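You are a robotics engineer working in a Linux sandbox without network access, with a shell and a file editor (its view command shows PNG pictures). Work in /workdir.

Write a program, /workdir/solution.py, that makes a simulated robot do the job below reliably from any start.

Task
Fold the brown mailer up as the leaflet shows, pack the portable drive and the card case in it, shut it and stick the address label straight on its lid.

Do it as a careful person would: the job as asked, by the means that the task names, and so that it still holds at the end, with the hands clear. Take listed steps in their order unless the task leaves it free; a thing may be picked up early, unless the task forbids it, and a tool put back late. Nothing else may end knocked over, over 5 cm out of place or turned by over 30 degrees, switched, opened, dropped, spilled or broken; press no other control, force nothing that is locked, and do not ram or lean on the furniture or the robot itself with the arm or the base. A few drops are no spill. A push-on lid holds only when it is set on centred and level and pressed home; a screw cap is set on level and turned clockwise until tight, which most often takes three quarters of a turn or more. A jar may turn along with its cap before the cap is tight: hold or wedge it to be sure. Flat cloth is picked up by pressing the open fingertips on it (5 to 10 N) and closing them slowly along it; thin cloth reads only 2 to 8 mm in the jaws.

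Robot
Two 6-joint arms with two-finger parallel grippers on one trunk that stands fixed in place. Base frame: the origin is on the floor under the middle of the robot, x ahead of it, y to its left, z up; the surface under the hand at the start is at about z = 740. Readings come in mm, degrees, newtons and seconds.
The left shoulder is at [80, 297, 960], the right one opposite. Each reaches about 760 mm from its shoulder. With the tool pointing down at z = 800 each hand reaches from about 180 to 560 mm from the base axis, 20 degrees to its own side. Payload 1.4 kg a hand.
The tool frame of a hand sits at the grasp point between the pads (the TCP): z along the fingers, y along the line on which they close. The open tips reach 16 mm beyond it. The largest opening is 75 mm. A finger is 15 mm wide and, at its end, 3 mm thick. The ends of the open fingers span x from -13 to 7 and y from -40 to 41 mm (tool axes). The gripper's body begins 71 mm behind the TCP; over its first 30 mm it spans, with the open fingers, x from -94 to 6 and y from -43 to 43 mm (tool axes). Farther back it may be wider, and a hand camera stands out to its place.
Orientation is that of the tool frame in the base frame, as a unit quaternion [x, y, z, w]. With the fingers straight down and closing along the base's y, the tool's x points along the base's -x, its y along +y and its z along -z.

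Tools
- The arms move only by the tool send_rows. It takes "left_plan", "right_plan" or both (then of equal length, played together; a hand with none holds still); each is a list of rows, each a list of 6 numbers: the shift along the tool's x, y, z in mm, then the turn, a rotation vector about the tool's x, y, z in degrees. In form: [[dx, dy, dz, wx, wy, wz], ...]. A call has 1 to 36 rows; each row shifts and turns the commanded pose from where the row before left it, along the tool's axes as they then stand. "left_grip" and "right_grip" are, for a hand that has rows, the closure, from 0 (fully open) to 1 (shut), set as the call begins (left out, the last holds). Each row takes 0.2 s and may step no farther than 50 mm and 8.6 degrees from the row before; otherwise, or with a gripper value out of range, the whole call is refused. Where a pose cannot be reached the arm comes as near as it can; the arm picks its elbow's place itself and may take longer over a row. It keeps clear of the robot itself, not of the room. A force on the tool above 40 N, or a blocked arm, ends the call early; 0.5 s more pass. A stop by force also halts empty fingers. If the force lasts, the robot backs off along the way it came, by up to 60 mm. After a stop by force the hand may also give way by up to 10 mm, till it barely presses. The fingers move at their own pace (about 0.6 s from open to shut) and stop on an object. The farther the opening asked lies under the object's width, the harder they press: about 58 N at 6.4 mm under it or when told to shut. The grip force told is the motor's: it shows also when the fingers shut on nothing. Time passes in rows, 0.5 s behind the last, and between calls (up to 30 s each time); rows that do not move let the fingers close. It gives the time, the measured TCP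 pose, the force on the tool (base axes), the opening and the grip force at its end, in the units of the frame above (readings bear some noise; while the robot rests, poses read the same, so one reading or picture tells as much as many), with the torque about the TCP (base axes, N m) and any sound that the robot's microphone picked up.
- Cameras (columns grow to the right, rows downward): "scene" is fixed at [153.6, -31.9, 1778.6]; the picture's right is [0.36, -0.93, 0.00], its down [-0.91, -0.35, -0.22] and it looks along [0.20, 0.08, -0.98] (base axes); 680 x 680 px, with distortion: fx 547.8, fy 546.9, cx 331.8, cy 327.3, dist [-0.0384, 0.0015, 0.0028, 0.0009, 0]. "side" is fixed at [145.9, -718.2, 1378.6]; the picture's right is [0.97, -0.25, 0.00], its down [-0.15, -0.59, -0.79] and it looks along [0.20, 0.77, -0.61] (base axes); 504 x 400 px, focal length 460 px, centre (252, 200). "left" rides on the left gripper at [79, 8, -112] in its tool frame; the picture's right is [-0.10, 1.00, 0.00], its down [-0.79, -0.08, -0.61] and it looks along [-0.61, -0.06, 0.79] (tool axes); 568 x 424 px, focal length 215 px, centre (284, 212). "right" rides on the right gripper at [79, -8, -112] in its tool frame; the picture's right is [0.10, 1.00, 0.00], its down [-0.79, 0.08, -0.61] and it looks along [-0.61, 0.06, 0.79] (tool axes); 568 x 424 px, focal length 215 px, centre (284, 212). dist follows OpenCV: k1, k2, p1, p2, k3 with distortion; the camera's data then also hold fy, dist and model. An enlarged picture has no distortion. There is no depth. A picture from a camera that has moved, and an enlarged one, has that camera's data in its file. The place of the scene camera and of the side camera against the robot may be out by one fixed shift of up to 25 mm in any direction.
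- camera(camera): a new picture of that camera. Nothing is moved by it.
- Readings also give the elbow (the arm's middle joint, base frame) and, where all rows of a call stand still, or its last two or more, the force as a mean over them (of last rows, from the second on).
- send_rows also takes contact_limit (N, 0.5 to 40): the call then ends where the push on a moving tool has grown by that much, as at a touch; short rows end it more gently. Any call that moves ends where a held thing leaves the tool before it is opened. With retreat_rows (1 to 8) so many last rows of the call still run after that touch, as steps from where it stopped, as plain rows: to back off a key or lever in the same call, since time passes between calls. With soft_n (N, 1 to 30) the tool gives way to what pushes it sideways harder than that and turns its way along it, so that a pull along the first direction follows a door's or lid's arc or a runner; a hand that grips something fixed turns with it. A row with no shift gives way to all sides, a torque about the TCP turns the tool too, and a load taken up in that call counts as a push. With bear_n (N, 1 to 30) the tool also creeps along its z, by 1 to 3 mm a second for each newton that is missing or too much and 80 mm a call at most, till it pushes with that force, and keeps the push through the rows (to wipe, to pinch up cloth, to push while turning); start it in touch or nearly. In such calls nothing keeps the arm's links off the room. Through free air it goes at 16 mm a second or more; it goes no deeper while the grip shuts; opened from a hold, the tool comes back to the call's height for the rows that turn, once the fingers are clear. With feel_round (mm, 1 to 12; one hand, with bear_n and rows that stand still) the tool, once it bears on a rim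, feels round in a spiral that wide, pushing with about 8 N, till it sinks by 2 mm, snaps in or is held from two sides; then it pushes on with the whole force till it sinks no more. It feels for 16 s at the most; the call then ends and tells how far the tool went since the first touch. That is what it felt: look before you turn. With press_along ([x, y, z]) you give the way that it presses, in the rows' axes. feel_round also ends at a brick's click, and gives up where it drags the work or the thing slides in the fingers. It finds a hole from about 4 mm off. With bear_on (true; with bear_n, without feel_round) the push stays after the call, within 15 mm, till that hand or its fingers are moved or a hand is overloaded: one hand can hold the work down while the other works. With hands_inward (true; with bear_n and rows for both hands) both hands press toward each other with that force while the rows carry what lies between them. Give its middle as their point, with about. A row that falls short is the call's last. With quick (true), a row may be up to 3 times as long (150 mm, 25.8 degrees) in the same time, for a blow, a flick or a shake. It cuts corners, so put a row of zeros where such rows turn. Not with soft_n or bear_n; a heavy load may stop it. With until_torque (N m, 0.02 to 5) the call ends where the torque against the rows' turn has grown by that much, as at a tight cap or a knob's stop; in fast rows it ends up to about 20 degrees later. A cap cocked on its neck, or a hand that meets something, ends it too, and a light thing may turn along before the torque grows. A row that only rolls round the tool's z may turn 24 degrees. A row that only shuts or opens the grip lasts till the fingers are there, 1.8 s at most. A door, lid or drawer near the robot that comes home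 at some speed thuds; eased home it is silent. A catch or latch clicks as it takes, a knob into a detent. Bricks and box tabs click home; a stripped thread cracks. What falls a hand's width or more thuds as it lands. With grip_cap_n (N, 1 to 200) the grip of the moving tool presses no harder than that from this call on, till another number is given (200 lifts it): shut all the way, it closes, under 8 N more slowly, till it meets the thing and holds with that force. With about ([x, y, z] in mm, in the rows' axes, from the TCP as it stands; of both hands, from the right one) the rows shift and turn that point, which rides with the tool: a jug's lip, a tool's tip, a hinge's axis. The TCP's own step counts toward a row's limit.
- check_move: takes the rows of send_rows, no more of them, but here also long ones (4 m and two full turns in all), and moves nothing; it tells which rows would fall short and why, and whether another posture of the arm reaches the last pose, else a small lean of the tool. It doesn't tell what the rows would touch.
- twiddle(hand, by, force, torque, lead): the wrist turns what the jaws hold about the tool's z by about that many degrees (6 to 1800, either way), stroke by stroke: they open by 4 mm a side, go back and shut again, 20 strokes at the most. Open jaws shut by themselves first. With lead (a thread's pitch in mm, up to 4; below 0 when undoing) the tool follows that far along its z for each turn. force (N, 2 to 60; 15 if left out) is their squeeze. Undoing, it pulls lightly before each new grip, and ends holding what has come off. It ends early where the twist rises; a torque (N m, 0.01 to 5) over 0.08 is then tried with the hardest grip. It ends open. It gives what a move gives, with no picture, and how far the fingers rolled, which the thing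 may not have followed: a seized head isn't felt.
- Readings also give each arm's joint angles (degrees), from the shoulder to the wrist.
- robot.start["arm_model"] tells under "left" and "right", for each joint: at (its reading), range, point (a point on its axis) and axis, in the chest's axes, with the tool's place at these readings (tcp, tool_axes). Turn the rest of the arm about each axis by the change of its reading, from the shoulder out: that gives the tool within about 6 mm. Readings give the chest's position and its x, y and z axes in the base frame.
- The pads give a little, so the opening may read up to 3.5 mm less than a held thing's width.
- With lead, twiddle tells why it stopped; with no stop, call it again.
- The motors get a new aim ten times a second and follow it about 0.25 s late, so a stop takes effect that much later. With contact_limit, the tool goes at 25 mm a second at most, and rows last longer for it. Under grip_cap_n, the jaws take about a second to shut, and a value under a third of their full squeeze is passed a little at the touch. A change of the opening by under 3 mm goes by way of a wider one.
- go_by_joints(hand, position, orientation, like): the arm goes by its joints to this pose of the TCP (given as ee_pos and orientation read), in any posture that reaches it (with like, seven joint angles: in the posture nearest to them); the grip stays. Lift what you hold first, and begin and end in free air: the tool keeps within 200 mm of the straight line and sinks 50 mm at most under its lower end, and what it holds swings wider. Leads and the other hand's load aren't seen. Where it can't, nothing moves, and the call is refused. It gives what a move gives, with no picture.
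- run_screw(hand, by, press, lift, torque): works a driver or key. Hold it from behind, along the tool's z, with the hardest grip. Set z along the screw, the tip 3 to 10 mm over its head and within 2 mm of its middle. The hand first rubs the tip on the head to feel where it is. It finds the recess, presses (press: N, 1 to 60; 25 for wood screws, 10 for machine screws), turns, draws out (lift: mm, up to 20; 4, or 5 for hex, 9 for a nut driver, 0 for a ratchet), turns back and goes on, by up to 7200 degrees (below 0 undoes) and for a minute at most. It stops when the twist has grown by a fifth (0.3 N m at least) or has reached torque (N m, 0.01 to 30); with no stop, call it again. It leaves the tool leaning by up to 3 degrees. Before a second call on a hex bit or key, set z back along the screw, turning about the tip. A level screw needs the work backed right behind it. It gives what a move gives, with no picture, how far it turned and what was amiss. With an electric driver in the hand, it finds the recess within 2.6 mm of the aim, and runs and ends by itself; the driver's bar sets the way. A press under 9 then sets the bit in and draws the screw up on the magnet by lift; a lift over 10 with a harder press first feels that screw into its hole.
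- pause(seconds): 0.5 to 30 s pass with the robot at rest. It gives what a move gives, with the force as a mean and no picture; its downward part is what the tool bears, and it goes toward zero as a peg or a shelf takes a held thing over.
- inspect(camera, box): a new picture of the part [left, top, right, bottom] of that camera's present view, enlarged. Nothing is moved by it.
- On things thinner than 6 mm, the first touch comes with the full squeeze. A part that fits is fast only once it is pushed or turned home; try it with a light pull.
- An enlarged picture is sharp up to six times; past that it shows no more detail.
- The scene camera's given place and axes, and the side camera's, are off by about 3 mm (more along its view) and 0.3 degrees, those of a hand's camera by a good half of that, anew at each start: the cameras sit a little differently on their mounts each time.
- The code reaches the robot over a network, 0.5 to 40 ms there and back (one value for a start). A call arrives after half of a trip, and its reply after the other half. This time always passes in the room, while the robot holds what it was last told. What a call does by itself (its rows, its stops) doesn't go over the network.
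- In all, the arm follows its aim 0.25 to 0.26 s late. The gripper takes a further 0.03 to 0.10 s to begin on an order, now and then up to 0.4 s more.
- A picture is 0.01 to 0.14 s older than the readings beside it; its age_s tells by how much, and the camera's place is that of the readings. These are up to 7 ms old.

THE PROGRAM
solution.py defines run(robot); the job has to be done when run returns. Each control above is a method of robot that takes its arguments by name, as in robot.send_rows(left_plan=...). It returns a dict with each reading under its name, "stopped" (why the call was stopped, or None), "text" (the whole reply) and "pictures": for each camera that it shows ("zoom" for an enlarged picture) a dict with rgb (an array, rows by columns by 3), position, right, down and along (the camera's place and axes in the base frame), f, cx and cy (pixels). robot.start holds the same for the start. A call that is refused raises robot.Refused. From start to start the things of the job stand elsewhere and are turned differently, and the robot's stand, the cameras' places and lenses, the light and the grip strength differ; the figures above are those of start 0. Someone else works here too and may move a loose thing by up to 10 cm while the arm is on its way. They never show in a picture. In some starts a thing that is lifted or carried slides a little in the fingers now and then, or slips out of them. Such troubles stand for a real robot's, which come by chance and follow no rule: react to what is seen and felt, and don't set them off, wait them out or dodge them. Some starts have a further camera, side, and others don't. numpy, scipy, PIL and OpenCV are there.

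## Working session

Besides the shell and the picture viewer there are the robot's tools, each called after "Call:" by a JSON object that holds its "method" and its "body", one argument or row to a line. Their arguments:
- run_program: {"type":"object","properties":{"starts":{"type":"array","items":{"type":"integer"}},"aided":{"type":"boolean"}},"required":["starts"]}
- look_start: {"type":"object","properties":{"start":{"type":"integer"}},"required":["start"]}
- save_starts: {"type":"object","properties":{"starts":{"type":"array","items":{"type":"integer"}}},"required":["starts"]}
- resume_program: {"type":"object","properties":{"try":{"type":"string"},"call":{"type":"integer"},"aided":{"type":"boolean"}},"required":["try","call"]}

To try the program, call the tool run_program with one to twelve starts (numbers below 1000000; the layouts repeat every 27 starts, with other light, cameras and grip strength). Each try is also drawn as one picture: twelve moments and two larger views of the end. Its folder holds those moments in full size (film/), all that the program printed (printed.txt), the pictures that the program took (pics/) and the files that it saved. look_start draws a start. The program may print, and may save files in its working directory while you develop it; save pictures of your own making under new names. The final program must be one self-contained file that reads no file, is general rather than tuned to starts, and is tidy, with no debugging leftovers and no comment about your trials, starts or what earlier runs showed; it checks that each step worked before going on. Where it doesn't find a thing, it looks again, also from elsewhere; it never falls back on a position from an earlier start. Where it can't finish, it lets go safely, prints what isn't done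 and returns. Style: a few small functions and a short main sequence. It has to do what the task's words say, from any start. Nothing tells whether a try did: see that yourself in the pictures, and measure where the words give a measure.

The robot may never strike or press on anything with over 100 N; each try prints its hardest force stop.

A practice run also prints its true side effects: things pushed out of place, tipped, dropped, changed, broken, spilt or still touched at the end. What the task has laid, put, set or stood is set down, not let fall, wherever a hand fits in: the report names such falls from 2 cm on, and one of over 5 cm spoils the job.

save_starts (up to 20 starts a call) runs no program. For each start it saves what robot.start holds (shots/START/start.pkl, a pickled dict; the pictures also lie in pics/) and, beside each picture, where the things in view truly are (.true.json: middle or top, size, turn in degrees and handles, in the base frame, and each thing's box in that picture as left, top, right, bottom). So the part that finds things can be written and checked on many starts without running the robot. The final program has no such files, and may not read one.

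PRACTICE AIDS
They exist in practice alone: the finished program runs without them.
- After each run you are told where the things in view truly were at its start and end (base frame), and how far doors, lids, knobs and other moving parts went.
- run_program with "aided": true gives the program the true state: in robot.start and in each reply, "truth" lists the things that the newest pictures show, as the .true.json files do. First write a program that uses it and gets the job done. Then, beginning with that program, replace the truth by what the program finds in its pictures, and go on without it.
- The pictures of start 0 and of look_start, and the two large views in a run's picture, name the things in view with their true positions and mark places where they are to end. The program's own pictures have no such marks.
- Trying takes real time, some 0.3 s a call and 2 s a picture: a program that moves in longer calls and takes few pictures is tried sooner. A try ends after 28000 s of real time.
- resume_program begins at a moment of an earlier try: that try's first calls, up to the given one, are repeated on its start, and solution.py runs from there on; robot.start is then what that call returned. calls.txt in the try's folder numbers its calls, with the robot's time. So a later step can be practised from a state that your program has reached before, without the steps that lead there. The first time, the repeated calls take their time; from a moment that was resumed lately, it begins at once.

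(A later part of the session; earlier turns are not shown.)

```bash
cd /workdir && cat dev/g_lid.py dev/h_main.py
```

```text
# ---------------------------------------------------------------- packing

BESIDE_BOX = (-40, 230, 130, 0, -28, 0)
BY_BOX = (-50, 125, 130, -45, -22, 15)


def lug(rig, goal):
    """Takes the open box by its front wall and slides it along."""
    lean = rig.angles["front"] - 90
    over, on_wall = [(height * sind(lean) - DEPTH, 22, height, -90, lean, 20) for height in (90, 42)]
    go(rig, 1, BY_BOX, over, grip=0.6)
    rig.reach(1, rig.at(1, *on_wall), step=10)
    rig.grip(1, 1, force=20); say(rig, 1, 'on wall')
    rig.reach(1, goal @ inv(rig.mailer) @ rig.where(1), step=6)
    rig.mean[FAULTS["mailer"]] = *goal[:2, 3], heading_of(goal); say(rig, 1, 'lugged')
    rig.grip(1, 0.6)
    go(rig, 1, over, BY_BOX, step=15)


def inside_box(rig, thing):
    """Looks into the box. Tells whether the thing lies there."""
    slot = rig.mailer @ pose((*SLOTS[thing], 0))
    if abs(apply(inv(rig.mailer) @ rig.where(1), TIP)[1]) > WIDTH:
        go(rig, 1, BESIDE_BOX)
    for lean in (-15, -28):
        go(rig, 1, (-25, SLOTS[thing][1], 105, 0, lean, 0), grip=0)
        view = rig.view(1)
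        view.hide([apply(rig.mailer @ folded(rig.angles)["front"], PANELS["front"][3])], 2)
        share, place = find_block(view, thing, (*slot[:2, 3], heading_of(slot)), (30, 50, 24), 2.5); say(rig, thing, 'in box', share, place)
        if share > FOUND:
            return True
    see(rig)
    locate_loose(rig, thing)
    return np.all(np.abs(apply(inv(rig.mailer), (*rig.places[thing][:2], 0))[:2]) < (DEPTH - 15, WIDTH - 20))


def put_in(rig, thing):
    goal = rig.mailer @ pose((*SLOTS[thing], 0))

    def way_in(end):
        shifts = ((-44, 230 - SLOTS[thing][1], 35), (-35, 175 - SLOTS[thing][1], 85), (-15, 0, 85), (-8, 0, 55), (0, 0, 22))
        return [pose(rig.mailer[:3, :3] @ shift) @ end for shift in shifts]

    go(rig, 1, BESIDE_BOX)
    if way_for(rig, [rig.places[thing]], PACKING_LEANS)[1] < EASY:
        set_aside(rig, thing)
    carry(rig, thing, (*goal[:2, 3], heading_of(goal)), PACKING_LEANS, way_in)


def pack(rig):
    bring(rig, "packing", lug, 9)
    for thing, _ in product(SLOTS, range(TRIES + 2)):
        if thing not in rig.packed:
            attempt(rig, put_in, thing)
            if inside_box(rig, thing):
                rig.packed.add(thing)
    need(rig.packed == set(SLOTS), "not everything can be put in", Beaten)
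    see(rig)


# ---------------------------------------------------------------- the lid

LID_END = 244.6


def lid_slope(rig):
    return 180 - rig.angles["back"] - rig.angles["lid"]


def pin_load(rig, s):
    """Holds the box down by what is packed in it."""
    go(rig, s, BY_BOX)
    hold_down(rig, s, *PINS[s], height=20, force=16)


def leave_load(rig, s):
    let_up(rig, s)
    go(rig, s, BY_BOX)


def bend_flap(rig):
    """Pinches the tuck flap by its corner and turns it over while the lid leans back."""
    def held(slope, flap, out=0.0):
        T = folded({**rig.angles, "lid": 180 - rig.angles["back"] - slope, "flap": flap})["flap"]
        return rig.mailer @ T @ beside_card(1, (LID_END + 38, 62, HALF), -48) @ pose((0, 0, -out))

    bring(rig, "lid", lug)
    pin_load(rig, -1)
    slope, flap = lid_slope(rig), rig.angles["flap"]
    rig.move({1: [rig.at(1, 40, 190, 235, -90, 0, 35), held(slope, flap, 50)]}, grip=0.5)
    rig.move({1: [held(slope, flap)]}, step=12)
    rig.grip(1, 1, force=45); say(rig, 1, 'pinched')
    rig.move({1: [held(*stage) for stage in ((102, max(25, flap)), (112, 55), (120, 85), (124, 116))]}, step=10); tr(rig, -1, 'bent')
    rig.move({1: [held(*stage) for stage in ((110, 85), (97, 64), (84, 56), (90, 56))]}, step=15)
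    rig.grip(1, 0.6)
    rig.move({1: [held(90, 56, 70), rig.at(1, 20, 230, 230, -80, 0, 30)]}, step=20)
    go(rig, 1, READY)
    leave_load(rig, -1)


def squeeze_wing(rig, s, out):
    """One finger pushes a wing round its crease, with a wide swing since the lid gives way;
    then the jaws squeeze the fold till it has set beyond square."""
    def jaws(ahead, beyond, opening=52.0, force=0.0):
        lid = rig.mailer @ folded({**rig.angles, "back": min(rig.angles["back"], 86)})["lid"]
        tip = vec(182, (WING + beyond + out) * s, HALF + ahead - opening / 2)
        push = force * unit(vec(0, -ahead * s, max(beyond, 0) + 1e-3))
        T = rig.within_reach(s, lid @ beside_card(s, tip, -28) @ pose(-TIP), Z, 12)
        return rig.pushing(s, T, (inv(rig.mailer) @ lid)[:3, :3] @ push * (1, s, 1))

    rig.move({s: [jaws(-18, 78), jaws(-20, 40)]}, grip=1 - 52 / 75, grip_cap_n=200)
    swing = ((22, 38, 1.5), (43, 30, 2.5), (48, 15, 3.5), (43, -4, 4))
    rig.move({s: [jaws(ahead, beyond, force=force) for ahead, beyond, force in swing]}, step=8); say(rig, s, 'swung'); peek(rig, 'swung', ['scene', -s])
    rig.move({s: [jaws(35, -17, 40, 4)]}, step=3, grip=1 - 40 / 75)
    for opening in (29, 18, 8):
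        rig.move({s: [jaws(opening - 4, -24, opening)]}, step=3, grip=1 - opening / 75)
    dwell(rig, 20); tr(rig, s, 'squeezed')
    rig.move({s: [jaws(35, -15, 42), jaws(35, 15, 42), jaws(35, 15, 42) @ pose((0, 0, -60))]}, step=8, grip=1 - 42 / 75)
    go(rig, s, READY)


def crimped(rig, s):
    return {("wing", s): 97, "lid": 0, "back": rig.angles["back"]}


def crimp_wing(rig, s):
    """Tries again nearer to the wing's edge where the lid was pushed along, else farther from it."""
    bring(rig, "lid", lug)
    pin_load(rig, -s)
    out = 0.0
    for _ in range(TRIES):
        squeeze_wing(rig, s, out)
        rig.look([s, "scene"], crimped(rig, s), {("wing", s): 10}, crease=("wing", s))
        if rig.angles["wing", s] > 60:
            break
        out += 4 if lid_slope(rig) < 91 else -4
    leave_load(rig, -s)


def fold_lid(rig):
    fold(rig, "flap", 48, bend_flap, {"flap": 57, "lid": 0, "back": rig.angles["back"]})
    for s in HAND:
        fold(rig, ("wing", s), 88, crimp_wing, crimped(rig, s))


def back_stop(rig, s):
    """Plants the fingertips on the table behind the box."""
    go(rig, s, (85, 160, 70, 0, 0, 35), (88, 28, 25, 0, 4, 39), (75, 28, 20, 0, 7, 39), grip=1, step=25)
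    rig.rests[s] = rig.touch(s, rig.at(s, 73, 28, 3, 0, 7, 39)), TIP
    rig.move({s: [rig.bearing(s, 15)]}, step=12)
    confirm(rig, -s)


def on_lid(rig, slope, flap, below):
    """The left hand's aim at which one fingertip holds the tuck flap at this angle, so far below its crease,
    and the other one lies on the lid."""
    poses = folded({**rig.angles, "lid": 180 - rig.angles["back"] - slope, "flap": flap})
    tilt = min(slope - np.degrees(np.arcsin((below * sind(flap) + HALF) / 46)), 10)
    tip = apply(poses["flap"], (LID_END + below, -22, 0)) + 4.5 * Z
    T = about(tip, Y * tilt) @ hand(tip[0] + 23, tip[1], tip[2], -90, 0, 38 + 0.25 * slope)
    spring = (flap - rig.angles["flap"]) / 6 * np.clip((below - 16) / 14, 0, 1)
    return rig.pushing(1, rig.mailer @ T, spring * poses["flap"][:3, 2] + 1.5 * poses["lid"][:3, 2])


def dab(rig, places, force):
    """Presses straight down on the shut lid with the left hand's fingertips, at one place after another.
    Returns how much too high the lid was met."""
    def finger(x, y):
        return rig.at(1, x, y, HEIGHT + 3, 0, -20, 28)

    rig.move({1: [raised(finger(*places[0]), 60), raised(finger(*places[0]), 25)]}, grip=1, grip_cap_n=200)
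    level = (rig.touch(1, finger(*places[0]), start=15) - finger(*places[0]))[2, 3]
    for i, place in enumerate(places):
        T = raised(finger(*place), level)
        way = [raised(rig.rests[1][0], 7), raised(T, 7)] if i else []
        rig.rests[1] = T, TIP
        rig.move({1: way + [rig.bearing(1, force)]}, step=6, wait=2)
    return level


def tuck_lid(rig):
    """Brings the lid down while a fingertip curls its flap in behind the front wall."""
    bring(rig, "lid", lug)
    back_stop(rig, -1)
    rest = rig.angles["flap"]
    T = on_lid(rig, lid_slope(rig), rest, 30)
    go(rig, 1, (30, 200, 225, -90, 0, 50), grip=1 - 46 / 75)
    rig.move({1: [raised(T, 25), T]}, step=15)
    way = ((75, rest + 4, 30), (58, rest + 8, 30), (47, rest + 13, 30), (41, 88, 30), (36, 104, 30), (29, 106, 30),
           (22, 106, 30), (14, 100, 28), (8, 88, 16), (3, 86, 6), (-3, 86, -4))
    for stage in (stage for stage in way if stage[0] < lid_slope(rig)):
        rig.move({1: [on_lid(rig, *stage)]}, step=6); say(rig, 1, str(stage))
        need(rig.load(1) < 20 or stage[0] < 5, "the lid jams on the box")
    dwell(rig, 20); tr(rig, -1, 'shut')
    rig.move({1: [raised(rig.aimed(1), 60)]}, step=5)
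    go(rig, 1, READY)
    let_up(rig, -1, 20)
    go(rig, -1, (88, 28, 25, 0, 4, 39), (85, 160, 70, 0, 0, 35))


def shut(rig):
    closed = {"lid": 88, "back": 90, "flap": 90, ("wing", 1): 92, ("wing", -1): 92}
    fold(rig, "lid", 78, tuck_lid, closed, {"lid": 45, "back": 88, "flap": 60})
    gap = dab(rig, [(-40, 0)], 9); say(rig, 1, 'gap %.1f' % gap)
    dwell(rig, 10)
    let_up(rig, 1, 60)
    see(rig, closed)
    need(gap < 8 and lid_slope(rig) < 6, "the lid does not stay down")


# ---------------------------------------------------------------- the label

LABEL_SPOT = pose((-1.5, -20, HEIGHT + 3.5))
PEEL = ((-10, 6), (-25, 30), (-35, 75))


def push(rig, goal):
    """Pushes the shut box along by its front wall."""
    go(rig, 1, (-90, 0, 110, 0, -12, 0), (-88, 0, 46, 0, -22, 0), grip=0)
    rig.move({1: [rig.at(1, -74, 0, 46, 0, -24, 0), goal @ hand(-70, 0, 46, 0, -30, 0)]}, step=8); say(rig, 1, 'pushed')
    rig.move({1: [goal @ hand(-95, 0, 48, 0, -30, 0), goal @ hand(-90, 0, 120, 0, -15, 0)]}, step=15)
    rig.mean[FAULTS["mailer"]] = *goal[:2, 3], heading_of(goal)


def on_label(L, way, ahead=0.0, up=0.0):
    """The right hand, nearly level, on the near edge of a label that lies at L; or so far from there."""
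    pitch, swivel = way
    return L @ pose((ahead - 29, 0, up), turn(Y * pitch) @ turn(Z * swivel) @ np.stack([Y, Z, X], 1)) @ pose(-TIP)


def label_pose(rig):
    return raised(on_table(*rig.places["label"]), THINGS["label"][0][3])


def label_shows(rig, place, spans, lift=0.0, cameras=(-1, "scene")):
    """The best sighting of the label near a place, and how clear it is."""
    return max((find_block(rig.view(camera, vec(*place[:2], TABLE + 70), 150), "label", place, spans, lift)
                for camera in cameras), key=first)


def label_way(rig):
    """A way to hold the label that the arm can keep from the feeder to the lid."""
    steps = [(label_pose(rig), step) for step in ((-40, 3), (0, 0), *PEEL)]
    steps += [(rig.mailer @ LABEL_SPOT, step) for step in ((14, 55), (1, 5), (-46, 25))]
    return roomiest([(pitch, swivel) for pitch in (28, 35, 42) for swivel in (20, 10, 0, 30, -10, -20)],
                    lambda way: rig.room(-1, [on_label(L, way, *step) for L, step in steps]))[0]


def take_label(rig, way):
    """Pinches the edge that stands out from the feeder and peels the label off."""
    rig.move({-1: [rig.within_reach(-1, unstretched(-1, label_pose(rig) @ hand(-70, 0, 80, 0, -15, 0)))]}, grip=0)
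    share, place = label_shows(rig, rig.places["label"], (110, 110, 24), cameras=[-1]); say(rig, 'label', -1, share, place)
    need(share > FOUND, "the label is not where it was seen")
    rig.places["label"] = place
    L = label_pose(rig)
    rig.move({-1: [on_label(L, way, -40, 60)]}, grip=0.6)
    rig.reach(-1, on_label(L, way, -40, 3))
    rig.reach(-1, on_label(L, way), step=8); tr(rig, -1, 'round label')
    rig.grip(-1, 1, force=20)
    rig.move({-1: [on_label(L, way, *step) for step in PEEL]}, step=5)
    share, _ = label_shows(rig, place, (0, 0, 0), cameras=[-1]); say(rig, 'label', 'left on feeder', share, _)
    need(share < 0.7, "the label has stayed on its feeder")


def lay_label(rig, way):
    """Lets the label's far edge down on the lid and rolls the rest after it. The other hand pins it
    while the jaws slide off."""
    L = rig.mailer @ LABEL_SPOT
    rig.move({-1: [on_label(L, way, 0, 100)]}, step=20, carrying=True)
    rig.reach(-1, on_label(L, way, 14, 55), step=20, carrying=True); tr(rig, 1, 'hover')
    offset = rig.aimed(-1) @ inv(on_label(L, way, 14, 55))
    rig.move({-1: [offset @ on_label(L, way, *step) for step in ((13, 42), (9, 32), (5, 21), (2, 11), (1, 5))]}, step=4); say(rig, -1, 'laid')
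    dab(rig, [(25, -20)], 9); tr(rig, 1, 'pinned')
    rig.move({-1: [offset @ on_label(L, way, 3, 7)]}, step=4, grip=1 - 6 / 75, wait=3)
    rig.move({-1: [offset @ on_label(L, way, *step) for step in ((-7, 8), (-16, 9), (-26, 11), (-46, 25))]}, step=3); tr(rig, 1, 'out')
    rig.move({-1: [on_label(L, way, -50, 70), rig.at(-1, *READY)]})
    let_up(rig, 1, 20)


def stick_label(rig):
    bring(rig, "label", push, 25)
    for tries_left in range(TRIES, -1, -1):
        way = label_way(rig)
        if attempt(rig, take_label, way):
            break
        need(tries_left, "the label cannot be taken from its feeder", Beaten)
        locate_loose(rig, "label")
    attempt(rig, lay_label, way)


def press_label(rig):
    dab(rig, [(x, -20) for x in (28, 39, 17, 6, -6, -17, -28, -39)], 9)
    let_up(rig, 1, 60)
    see(rig)
    spot = rig.mailer @ LABEL_SPOT
    share, place = label_shows(rig, (*spot[:2, 3], heading_of(spot)), (30, 30, 24), -9); say(rig, 'label', 'on lid', share, place - (*spot[:2, 3], heading_of(spot)))
    need(share > FOUND and abs(place[2] - heading_of(spot)) < 8, "the label does not lie straight on the lid", Beaten)


# ---------------------------------------------------------------- the job

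JOB = (("finding the things", survey), ("making room", clear_bench), ("raising the front and back walls", raise_walls),
       ("turning the ears in", turn_ears), ("closing the side walls", close_sides), ("packing", pack),
       ("folding the lid's flap and wings", fold_lid), ("shutting the lid", shut),
       ("laying the label on the lid", stick_label), ("pressing the label on", press_label))


def run(robot):
    rig = Rig(robot)
    for i, (_, step) in enumerate(JOB):
        try:
            need(any(attempt(rig, step) for _ in range(TRIES)), "a step gets stuck again and again", Beaten)
        except Beaten as reason:
            withdraw(rig)
            print(f"Stopped, as {reason}. Not done:", ", ".join(what for what, _ in JOB[i:]))
            return
```

```bash
cd /workdir && cat dev/d_rig.py dev/c_arm.py
```

```text
# ---------------------------------------------------------------- the robot, and what it believes

FAULTS = {1: slice(0, 19), -1: slice(19, 38), "scene": slice(38, 44), "mailer": slice(44, 47)}
FAR, FOUND = 50.0, 0.5


class Rig:
    """Moves the hands to true poses; keeps one Gaussian belief about the arms' faults, the scene camera's
    and the mailer's place, and refines it with every picture."""

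    def __init__(self, robot):
        self.robot, self.reply = robot, robot.start
        self.scene = View(robot.start["pictures"]["scene"])
        self.aim = {s: self.reading(s) for s in HAND}
        self.cov = block_diag(fault_prior(1), fault_prior(-1), np.diag([12, 12, 12, 0.3, 0.3, 0.3, 30, 30, 10]) ** 2)
        self.mean = np.zeros(len(self.cov))
        self.angles = {name: 0.0 for name in PANELS if name != "floor"}
        self.clicks, self.packed, self.rests, self.places = 0, set(), {}, {}

    @property
    def mailer(self):
        return on_table(*self.mean[FAULTS["mailer"]])

    def reading(self, s):
        quaternion = self.reply[HAND[s] + "_orientation"]
        return pose(self.reply[HAND[s] + "_ee_pos"], Rotation.from_quat(quaternion).as_matrix())

    def opening(self, s):
        return self.reply[HAND[s] + "_grip_width"]

    def load(self, s):
        return self.reply[HAND[s] + "_wrist_force"][2]

    def felt(self, s):
        """The force on a hand in the mailer's axes, mirrored for the right one."""
        return self.reply[HAND[s] + "_wrist_force"] @ self.mailer[:3, :3] * (1, s, 1)

    def short(self, s, T):
        """How far a hand's fingertips are from where T has them."""
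        return apply(T, TIP) - apply(self.where(s), TIP)

    def corrected(self, s, T):
        """Where a hand truly is when it reads T."""
        return nudged(T, fault_effects(s, T) @ self.mean[FAULTS[s]], T[:3, 3])

    def aim_for(self, s, T):
        aim = T
        for _ in range(3):
            aim = aim @ inv(self.corrected(s, aim)) @ T
        return aim

    def where(self, s):
        return self.corrected(s, self.reading(s))

    def aimed(self, s):
        return self.corrected(s, self.aim[s])

    def room(self, s, poses, opening=0.0):
        """The arm keeps clear of the chest by its readings, so both these and its true poses need room."""
        return room(s, poses + [self.aim_for(s, T) for T in poses], opening)

    def within_reach(self, s, T, axis=Y, wanted=6.0):
        """T, turned about this axis through the fingertips by as little as the arm needs."""
        poses = [about(apply(T, TIP), axis * lean) @ T for lean in sorted(range(-30, 31, 2), key=abs)]
        return roomiest(poses, lambda option: self.room(s, [option]), wanted)[0]

    def at(self, s, x, y, z, heading=0.0, lean_x=0.0, lean_y=0.0):
        """A pose in the mailer's frame, given as for the left hand and mirrored for the right."""
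        return self.within_reach(s, self.mailer @ hand(x, s * y, z, s * heading, lean_x, s * lean_y), self.mailer[:3, 1])

    def row_poses(self, paths, step):
        """Poses, row by row, through each hand's waypoints; the hands pass their waypoints together."""
        last = {s: hand_values(self.aim[s]) for s in paths}
        poses = {s: [] for s in paths}
        for i in range(max(map(len, paths.values()))):
            goal = {s: hand_values(feasible(s, path[min(i, len(path) - 1)])) for s, path in paths.items()}
            change = np.array([goal[s] - last[s] for s in paths])
            turning = np.hypot(change[:, 3], np.linalg.norm(change[:, 4:], axis=1)).max()
            n = int(max(np.linalg.norm(change[:, :3], axis=1).max() / step, turning / 6.5)) + 1
            for s in paths:
                poses[s] += [feasible(s, hand(*values)) for values in np.linspace(last[s], goal[s], n + 1)[1:]]
            last = goal
        return poses

    def play(self, poses, **orders):
        """Sends one call's rows. Returns why they were stopped, if they were."""
        for s, path in poses.items():
            rows = [inv(a) @ b for a, b in zip([self.aim[s]] + path, path)]
            orders[HAND[s] + "_plan"] = [np.r_[row[:3, 3], turn_of(row)].round(4).tolist() for row in rows]
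        pressed = {s: self.reading(s) for s in HAND if self.load(s) > 10}
        try:
            self.reply = self.robot.send_rows(**orders)
        except self.robot.Refused as refusal:
            raise Stuck(str(refusal))
        self.aim.update({s: path[-1] for s, path in poses.items()})
        self.clicks += self.reply["text"].count("click")
        shortfalls = [float(mm) for mm in re.findall(r"short by ([\d.]+) mm", self.reply["text"])]
        if self.reply["stopped"] or max(shortfalls, default=0) > 10:
            self.aim = {s: pressed.get(s, self.reading(s)) for s in HAND}
            return self.reply["stopped"] or "a hand fell short of its aim"

    def move(self, paths, step=40, grip=None, wait=0, carrying=False, **orders):
        """Takes each hand along its path in rows of this many mm, after setting its grip."""
        poses = self.row_poses({s: [self.aim_for(s, T) for T in path] for s, path in paths.items()}, step)
        for s in paths:
            poses[s] += [poses[s][-1]] * wait
            if grip is not None:
                orders[HAND[s] + "_grip"] = float(grip)
        idle, slips = {s: [self.aim[s]] for s in HAND if s not in paths}, 0
        while any(poses.values()):
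            stop = self.play({s: path[:36] for s, path in poses.items()}, **orders)
            if not stop:
                poses = {s: path[36:] for s, path in poses.items()}
            elif "left the tool" in stop and not carrying and slips < 8:
                row, slips = int(re.search(r"row (\d+)|$", stop)[1] or 1), slips + 1
                poses = self.row_poses({**idle, **{s: path[min(row, len(path)) - 1:] for s, path in poses.items()}}, 12)
            else:
                raise Stuck(stop)

    def reach(self, s, T, **options):
        """Moves to T in free air, and makes up for what the joints' friction leaves."""
        self.move({s: [T]}, **options)
        for _ in range(2):
            if np.linalg.norm(self.short(s, T)) > 2:
                self.move({s: [pose(0.8 * self.short(s, T)) @ self.aimed(s)]}, step=3, carrying=options.get("carrying", False))

    def grip(self, s, closure, force=200):
        aims = dict(self.aim)
        if self.play({s: [self.aim[s]] * 5}, grip_cap_n=force, **{HAND[s] + "_grip": float(closure)}):
            self.play(self.row_poses({s: [T] for s, T in aims.items()}, 12))

    def touch(self, s, T, start=7.0, lowest=-9.0, stride=2.0, **options):
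        """Lowers the hand from above T till it bears on something. Returns T at the height of that touch."""
        for height in np.arange(start, lowest, -stride):
            self.move({s: [pose(height * Z) @ T]}, step=15, **options)
            if self.load(s) > 4.5:
                break
        return pose((self.where(s)[2, 3] - T[2, 3]) * Z) @ T

    def pushing(self, s, T, force, part=TIP):
        """The aim at which this part of the hand, held at T, presses with this force (mailer's axes, mirrored)."""
        point = apply(T, part)
        return nudged(T, give(s, T, self.mailer[:3, :3] @ (vec(1, s, 1) * force), point), point)

    def bearing(self, s, force, counter=(0, 0)):
        """The aim at which a hand that rests on the mailer presses it down, and counters the other one's push."""
        T, part = self.rests[s]
        return self.pushing(s, T, (*counter, -force), part)

    def settle(self, *hands):
        """The record of a command drifts in contact and is lost at a stop; in free air the command is about where the hand is."""
        for s in hands:
            off = inv(self.aim[s]) @ self.reading(s)
            self.aim[s] = self.aim[s] @ pose(0.7 * off[:3, 3], turn(0.7 * turn_of(off)))

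    def view(self, camera, centre=None, radius=None):
        """A new picture of a hand's camera or of the scene camera, which may be enlarged round a point."""
        name = HAND.get(camera, camera)
        if radius and camera == "scene":
            half = radius * self.scene.f[0] / np.linalg.norm(centre - self.scene.T[:3, 3])
            middle = np.clip(self.scene.project(centre), half, np.array(self.scene.rgb.shape[1::-1]) - half)
            box = np.r_[middle - half, middle + half].round().astype(int).tolist()
            view = View(self.robot.inspect(camera=name, box=box)["pictures"]["zoom"])
        else:
            view = View(self.robot.camera(camera=name)["pictures"][name])
        view.camera, view.read = camera, view.T
        view.pivot = (self.reading(camera) if camera in HAND else view.T)[:3, 3]
        view.effects = np.zeros((6, len(self.mean)))
        view.effects[:, FAULTS[camera]] = fault_effects(camera, self.reading(camera), True) if camera in HAND else np.eye(6)
        view.T = nudged(view.read, view.effects @ self.mean, view.pivot)
        for s in HAND:
            parts = arm_parts(s, self.where(s), self.opening(s))
            view.hide(parts[:6] if s == camera else parts, 5)
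        view.hide([CHEST], 5)
        return view

    def first_guess(self, views, angles):
        """Searches each view for the mailer. Returns the shifts of the cameras and of the mailer that explain it."""
        believed = self.mean[FAULTS["mailer"]]
        found = [find_mailer(view, believed, angles, (132, 132, 36)) for view in views]
        best = max(zip(found, views), key=lambda f: f[0][0] + 0.2 * (f[1].camera == "scene"))[0][1]
        shifts = []
        for view, (share, place) in zip(views, found):
            D = on_table(*best) @ inv(on_table(*place)) if share > 0.3 else np.eye(4)
            shifts += [apply(D, view.pivot) - view.pivot, turn_of(D)]
        return np.concatenate(shifts + [best - believed])

    def fit(self, views, guesses, moved, crease):
        """The best fit among the guesses, and among all angles of this crease if one is named:
        its evidence, the share of the outline found, and the new belief."""
        cov = self.cov.copy()
        cov[FAULTS["mailer"], FAULTS["mailer"]] += np.diag([moved, moved, moved / 3]) ** 2
        H = np.vstack([view.effects for view in views] + [np.eye(len(cov))[FAULTS["mailer"]]])
        play = [vec(0.8, 0.8, 0.8, 0.35, 0.35, 0.25) * (1 if view.camera in HAND else 0.05) for view in views]
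        spread = H @ cov @ H.T + np.diag(np.r_[np.concatenate(play), 0, 0, 0] ** 2)
        poses = folded({**self.angles, **guesses[0]})
        bent = [12 if any(name in guess for guess in guesses) else 3 if poses[name][2, 2] < 0.97 else 1 for name in self.angles]
        prior, gain = block_diag(spread, np.diag(bent) ** 2), cov @ H.T @ np.linalg.inv(spread)
        expected, n = H @ self.mean, len(H)

        def placed(x):
            z = expected + x[:n]
            return [inv(nudged(v.read, z[6 * i:6 * i + 6], v.pivot)) @ on_table(*z[-3:]) for i, v in enumerate(views)]

        def refined(angles, start, spans):
            def bent_by(x):
                return {name: angles[name] + change for name, change in zip(self.angles, x[n:])}

            fit = fit_outline(views, lambda x: (placed(x), folded(bent_by(x))), prior, spans, np.r_[start, [0] * len(bent)])
            return *fit, bent_by(fit[2])

        start = self.first_guess(views, {**self.angles, **guesses[0]}) if moved >= FAR else np.zeros(n)
        fits = [refined({**self.angles, **guess}, start, (20, 12, 7, 4, 2.5, 2)) for guess in guesses]
        if crease:
            *_, x, _, angles = max(fits, key=first)
            trials = [{**angles, crease: angle} for angle in range(-25, 116, 5)]
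            fits.append(refined(max(trials, key=lambda trial: rough_evidence(views, placed(x), folded(trial))), x[:n], (5, 3, 2)))
        evidence, share, x, left, angles = max(fits, key=first)
        return evidence, share, self.mean + gain @ x[:n], cov - gain @ (spread - left[:n, :n]) @ gain.T, angles

    def look(self, cameras, *guesses, moved=3.0, crease=None):
        """Fits the mailer to new pictures. It may have moved by so much, and the creases that the guesses name
        may be far off their last angles. Tells whether it was found."""
        centre = apply(self.mailer, (np.interp(self.angles["back"], (0, 90), (90, 20)), 0, 40))
        views = [self.view(camera, centre, 320) for camera in cameras]
        evidence, share, *belief = self.fit(views, guesses or [{}], moved, crease)
        if share < 0.8 and moved < FAR:
            far = self.fit(views, guesses or [{}], FAR, crease)
            share, *belief = far[1:] if far[0] > evidence + 40 else (share, *belief)
        found = share > FOUND; keep(self, views, share)
        if found:
            self.mean, self.cov, self.angles = belief
        return found


# ---------------------------------------------------------------- the arms

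class Stuck(Exception):
    """A step could not be brought to its end."""


class Beaten(Exception):
    """A step has failed again and again."""


def need(condition, reason, failure=Stuck):
    if not condition:
        raise failure(reason)


WRIST = vec(44.1, 0, 166.3)
TIP = vec(0, 0, 16)
BAR = vec(6, 0, -57)
AXES = (2, 1, 1, 1, 0, 2)
STIFFNESS = vec(250, 450, 300, 18, 14, 7) * 1000 * np.radians(1) ** 2
LIMITS = np.array([(-140, 140), (-88, 118), (16, 175), (-88, 88), (-88, 88), (-118, 118)], float)


def hand(x, y, z, heading=0.0, lean_x=0.0, lean_y=0.0):
    """A tool pose by its fingertips' place, the heading of the fingers' broad side and the hand's lean."""
    R = turn((-lean_y, lean_x, 0)) @ turn(Z * heading) @ DOWN
    return pose(vec(x, y, z) - R @ TIP, R)


def hand_values(T):
    up = -T[:3, 2]
    lean = unit(up[:2]) * np.degrees(np.arccos(np.clip(up[2], -1, 1)))
    return vec(*apply(T, TIP), heading_of(turn((lean[1], -lean[0], 0)) @ T[:3, :3] @ DOWN), *lean)


def joints_for(s, T):
    """Joint angles (azimuth, shoulder, elbow, pitch, yaw, roll) that put hand s at the poses T."""
    wrist = T[:, :3, 3] - T[:, :3, :3] @ WRIST - vec(60, 300 * s, 960)
    azimuth = np.degrees(np.arctan2(wrist[:, 1], wrist[:, 0]))
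    M = Rotation.from_euler("z", -azimuth[:, None], degrees=True).as_matrix() @ T[:, :3, :3]
    pitch = np.degrees(np.arctan2(M[:, 0, 2], M[:, 2, 2])) % 360
    yaw = -np.degrees(np.arcsin(np.clip(M[:, 1, 2], -1, 1)))
    roll = np.degrees(np.arctan2(M[:, 1, 0], M[:, 1, 1]))
    out, up = np.hypot(wrist[:, 0], wrist[:, 1]) - 20 - 74 * sind(pitch), wrist[:, 2] - 74 * cosd(pitch)
    reach = np.hypot(out, up)
    bend = np.degrees(np.arccos(np.clip((reach ** 2 - 264 ** 2 - 252.25 ** 2) / (2 * 264 * 252.25), -1, 1)))
    shoulder = np.degrees(np.arctan2(out, up) - np.arctan2(252.25 * sind(bend), 264 + 252.25 * cosd(bend)))
    beyond = np.maximum(reach - 516.25, 0)
    return np.stack([azimuth, shoulder, bend + 13.76 - beyond, pitch - shoulder - bend - 13.76, yaw, roll], 1)


def joint_room(s, T):
    """How far the joints stay from their ends at each of the poses T."""
    q = joints_for(s, np.array(T))
    return np.minimum(q - LIMITS[:, 0], LIMITS[:, 1] - q).min(1)


def elbow(s, poses):
    """The elbow's least bend at these poses. A stretched arm strays from its readings."""
    return joints_for(s, np.array(poses))[:, 2].min()


def frames_of(s, q):
    steps = [pose((60, 300 * s, 960), turn(Z * q[0])), pose(20 * X, turn(Y * q[1])),
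             pose(264 * Z, turn(Y * (q[2] - 13.76))), pose(252.25 * Z, turn(Y * (q[3] + 13.76))),
             pose(74 * Z, turn(X * q[4])), pose(R=turn(Z * q[5]))]
    return list(accumulate(steps, np.matmul))


def joint_frames(s, T):
    return frames_of(s, joints_for(s, T[None])[0])


def feasible(s, T):
    """T, or where a joint is at its end, the pose that turns about the fingertips as that joint demands."""
    tip = apply(T, TIP)
    for _ in range(40):
        q = joints_for(s, T[None])[0]
        if joint_room(s, [T])[0] >= 0:
            return T
        if q[2] < LIMITS[2, 0]:
            T = about(tip, 0.5 * unit(np.cross(T[:3, 2], tip - vec(60, 300 * s, 960)))) @ T
        else:
            T = frames_of(s, np.clip(q, LIMITS[:, 0] + 0.3, LIMITS[:, 1] - 0.3))[-1] @ pose(WRIST)
            T = pose(tip - apply(T, TIP)) @ T
    raise Stuck(f"a pose lies beyond the {HAND[s]} arm's reach")


def twist(axis, point, centre):
    return np.r_[np.radians(np.cross(axis, centre - point)), axis]


# What an arm's readings may miss: joint offsets, sag, shift and tilt of its mount, shift of its camera.
FAULT_SIGMA = np.r_[1, 1, 1, 4, 2.5, 2.2, 0.3, 0.3, 1, 0.6, 0.5, 18, 5, 4, 0.6, 0.8, 1.8, 1.8, 1.8]


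def fault_effects(s, T, camera=False):
    """How each fault shifts and turns the tool (or its camera) about the TCP."""
    frames, tcp = joint_frames(s, T), T[:3, 3]
    weight = apply(T, (-54, 0, -126))
    joints = [twist(F[:3, axis], F[:3, 3], tcp) for F, axis in zip(frames, AXES)]
    sag = [j * (np.cross(F[:3, 3] - weight, Z) @ j[3:]) / 100 for F, j in zip(frames[1:], joints[1:])]
    tilt = [twist(axis, frames[0][:3, 3], tcp) for axis in (X, Y)]
    return np.vstack([joints, sag, np.eye(3, 6), tilt, np.c_[T[:3, :3].T * camera, np.zeros((3, 3))]]).T


def fault_prior(s):
    """The faults' covariance: in the middle of its range an arm reads its tool's place nearly true."""
    cov, E = np.diag(FAULT_SIGMA ** 2), fault_effects(s, hand(370, 220 * s, TABLE + 130))[:3]
    return cov - cov @ E.T @ np.linalg.inv(E @ cov @ E.T + 9 * np.eye(3)) @ E @ cov


def nudged(T, change, centre):
    return pose(change[:3]) @ about(centre, change[3:]) @ T


def give(s, T, force, point):
    """How far the command must lie beyond pose T (shift and turn) to push with this force at this point."""
    joints = np.array([twist(F[:3, axis], F[:3, 3], point) for F, axis in zip(joint_frames(s, T), AXES)])
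    return (joints[:, :3] @ force / STIFFNESS) @ joints


def corners(x, y, z):
    return np.array(list(product(x, y, z)), float)


def hand_parts(s, opening):
    """Corner points, in the tool frame, of convex parts that together hold the hand; the last two are its camera."""
    sections = [(16, -6, 2.5), (-14, -32, 7), (-35, -50, 15), (-52, -95, 23), (-72, -95, 38)]
    parts = []
    for side in (1, -1):
        rings = [corners((6, x), (side * opening / 2, side * (opening / 2 + t)), [z]) for z, x, t in sections]
        parts += [np.vstack(rings[:3]), np.vstack(rings[2:])]
    return parts + [corners((-95, 6), (-50, 50), (-71, -101)), corners((-80, -8), (-36, 36), (-101, -200)),
                    corners((-10, 80), (-5 + 5 * s, 5 + 5 * s), (-125, -142)),
                    corners((72, 103), (8 * s - 14, 8 * s + 14), (-112, -144))]


# The upper arm, the forearm, the wrist and its motor, each in the frame of its joint.
LINKS = [(1, corners((-45, 45), (-45, 45), (-45, 309))), (2, corners((-38, 38), (-38, 38), (-38, 285))),
         (3, corners((-32, 32), (-38, 38), (-32, 106))), (3, corners((-102, -25), (-31, 31), (25, 106)))]


def arm_parts(s, T, opening):
    frames = joint_frames(s, T)
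    return [apply(T, part) for part in hand_parts(s, opening)] + [apply(frames[i], part) for i, part in LINKS]


CHEST = corners((-100, 150), (-400, 400), (TABLE, 897))


def room(s, poses, opening=0.0):
    """The least, over these poses, of the joints' room (degrees) and a third of the arm's distance from the chest."""
    parts = [part for T in poses for i, part in enumerate(arm_parts(s, T, opening)) if i != 8]
    skin = np.vstack([(part[:, None] + part).reshape(-1, 3) / 2 for part in parts])
    return min(joint_room(s, poses).min(), np.maximum(skin - CHEST.max(0), CHEST.min(0) - skin).max(1).min() / 3)


def roomiest(options, room_of, wanted=6.0):
    """The first option that leaves the room wanted, else the one that leaves most; and that room."""
    rooms = []
    for option in options:
        rooms.append(room_of(option))
        if rooms[-1] >= wanted:
            break
    return options[np.argmax(rooms)], max(rooms)


def unstretched(s, T):
    """T, drawn toward the shoulder till the elbow is well bent."""
    inward = pose(10 * unit((vec(60, 300 * s, 0) - T[:3, 3]) * (1, 1, 0)))
    while elbow(s, [T]) < 64:
        T = inward @ T
    return T
```

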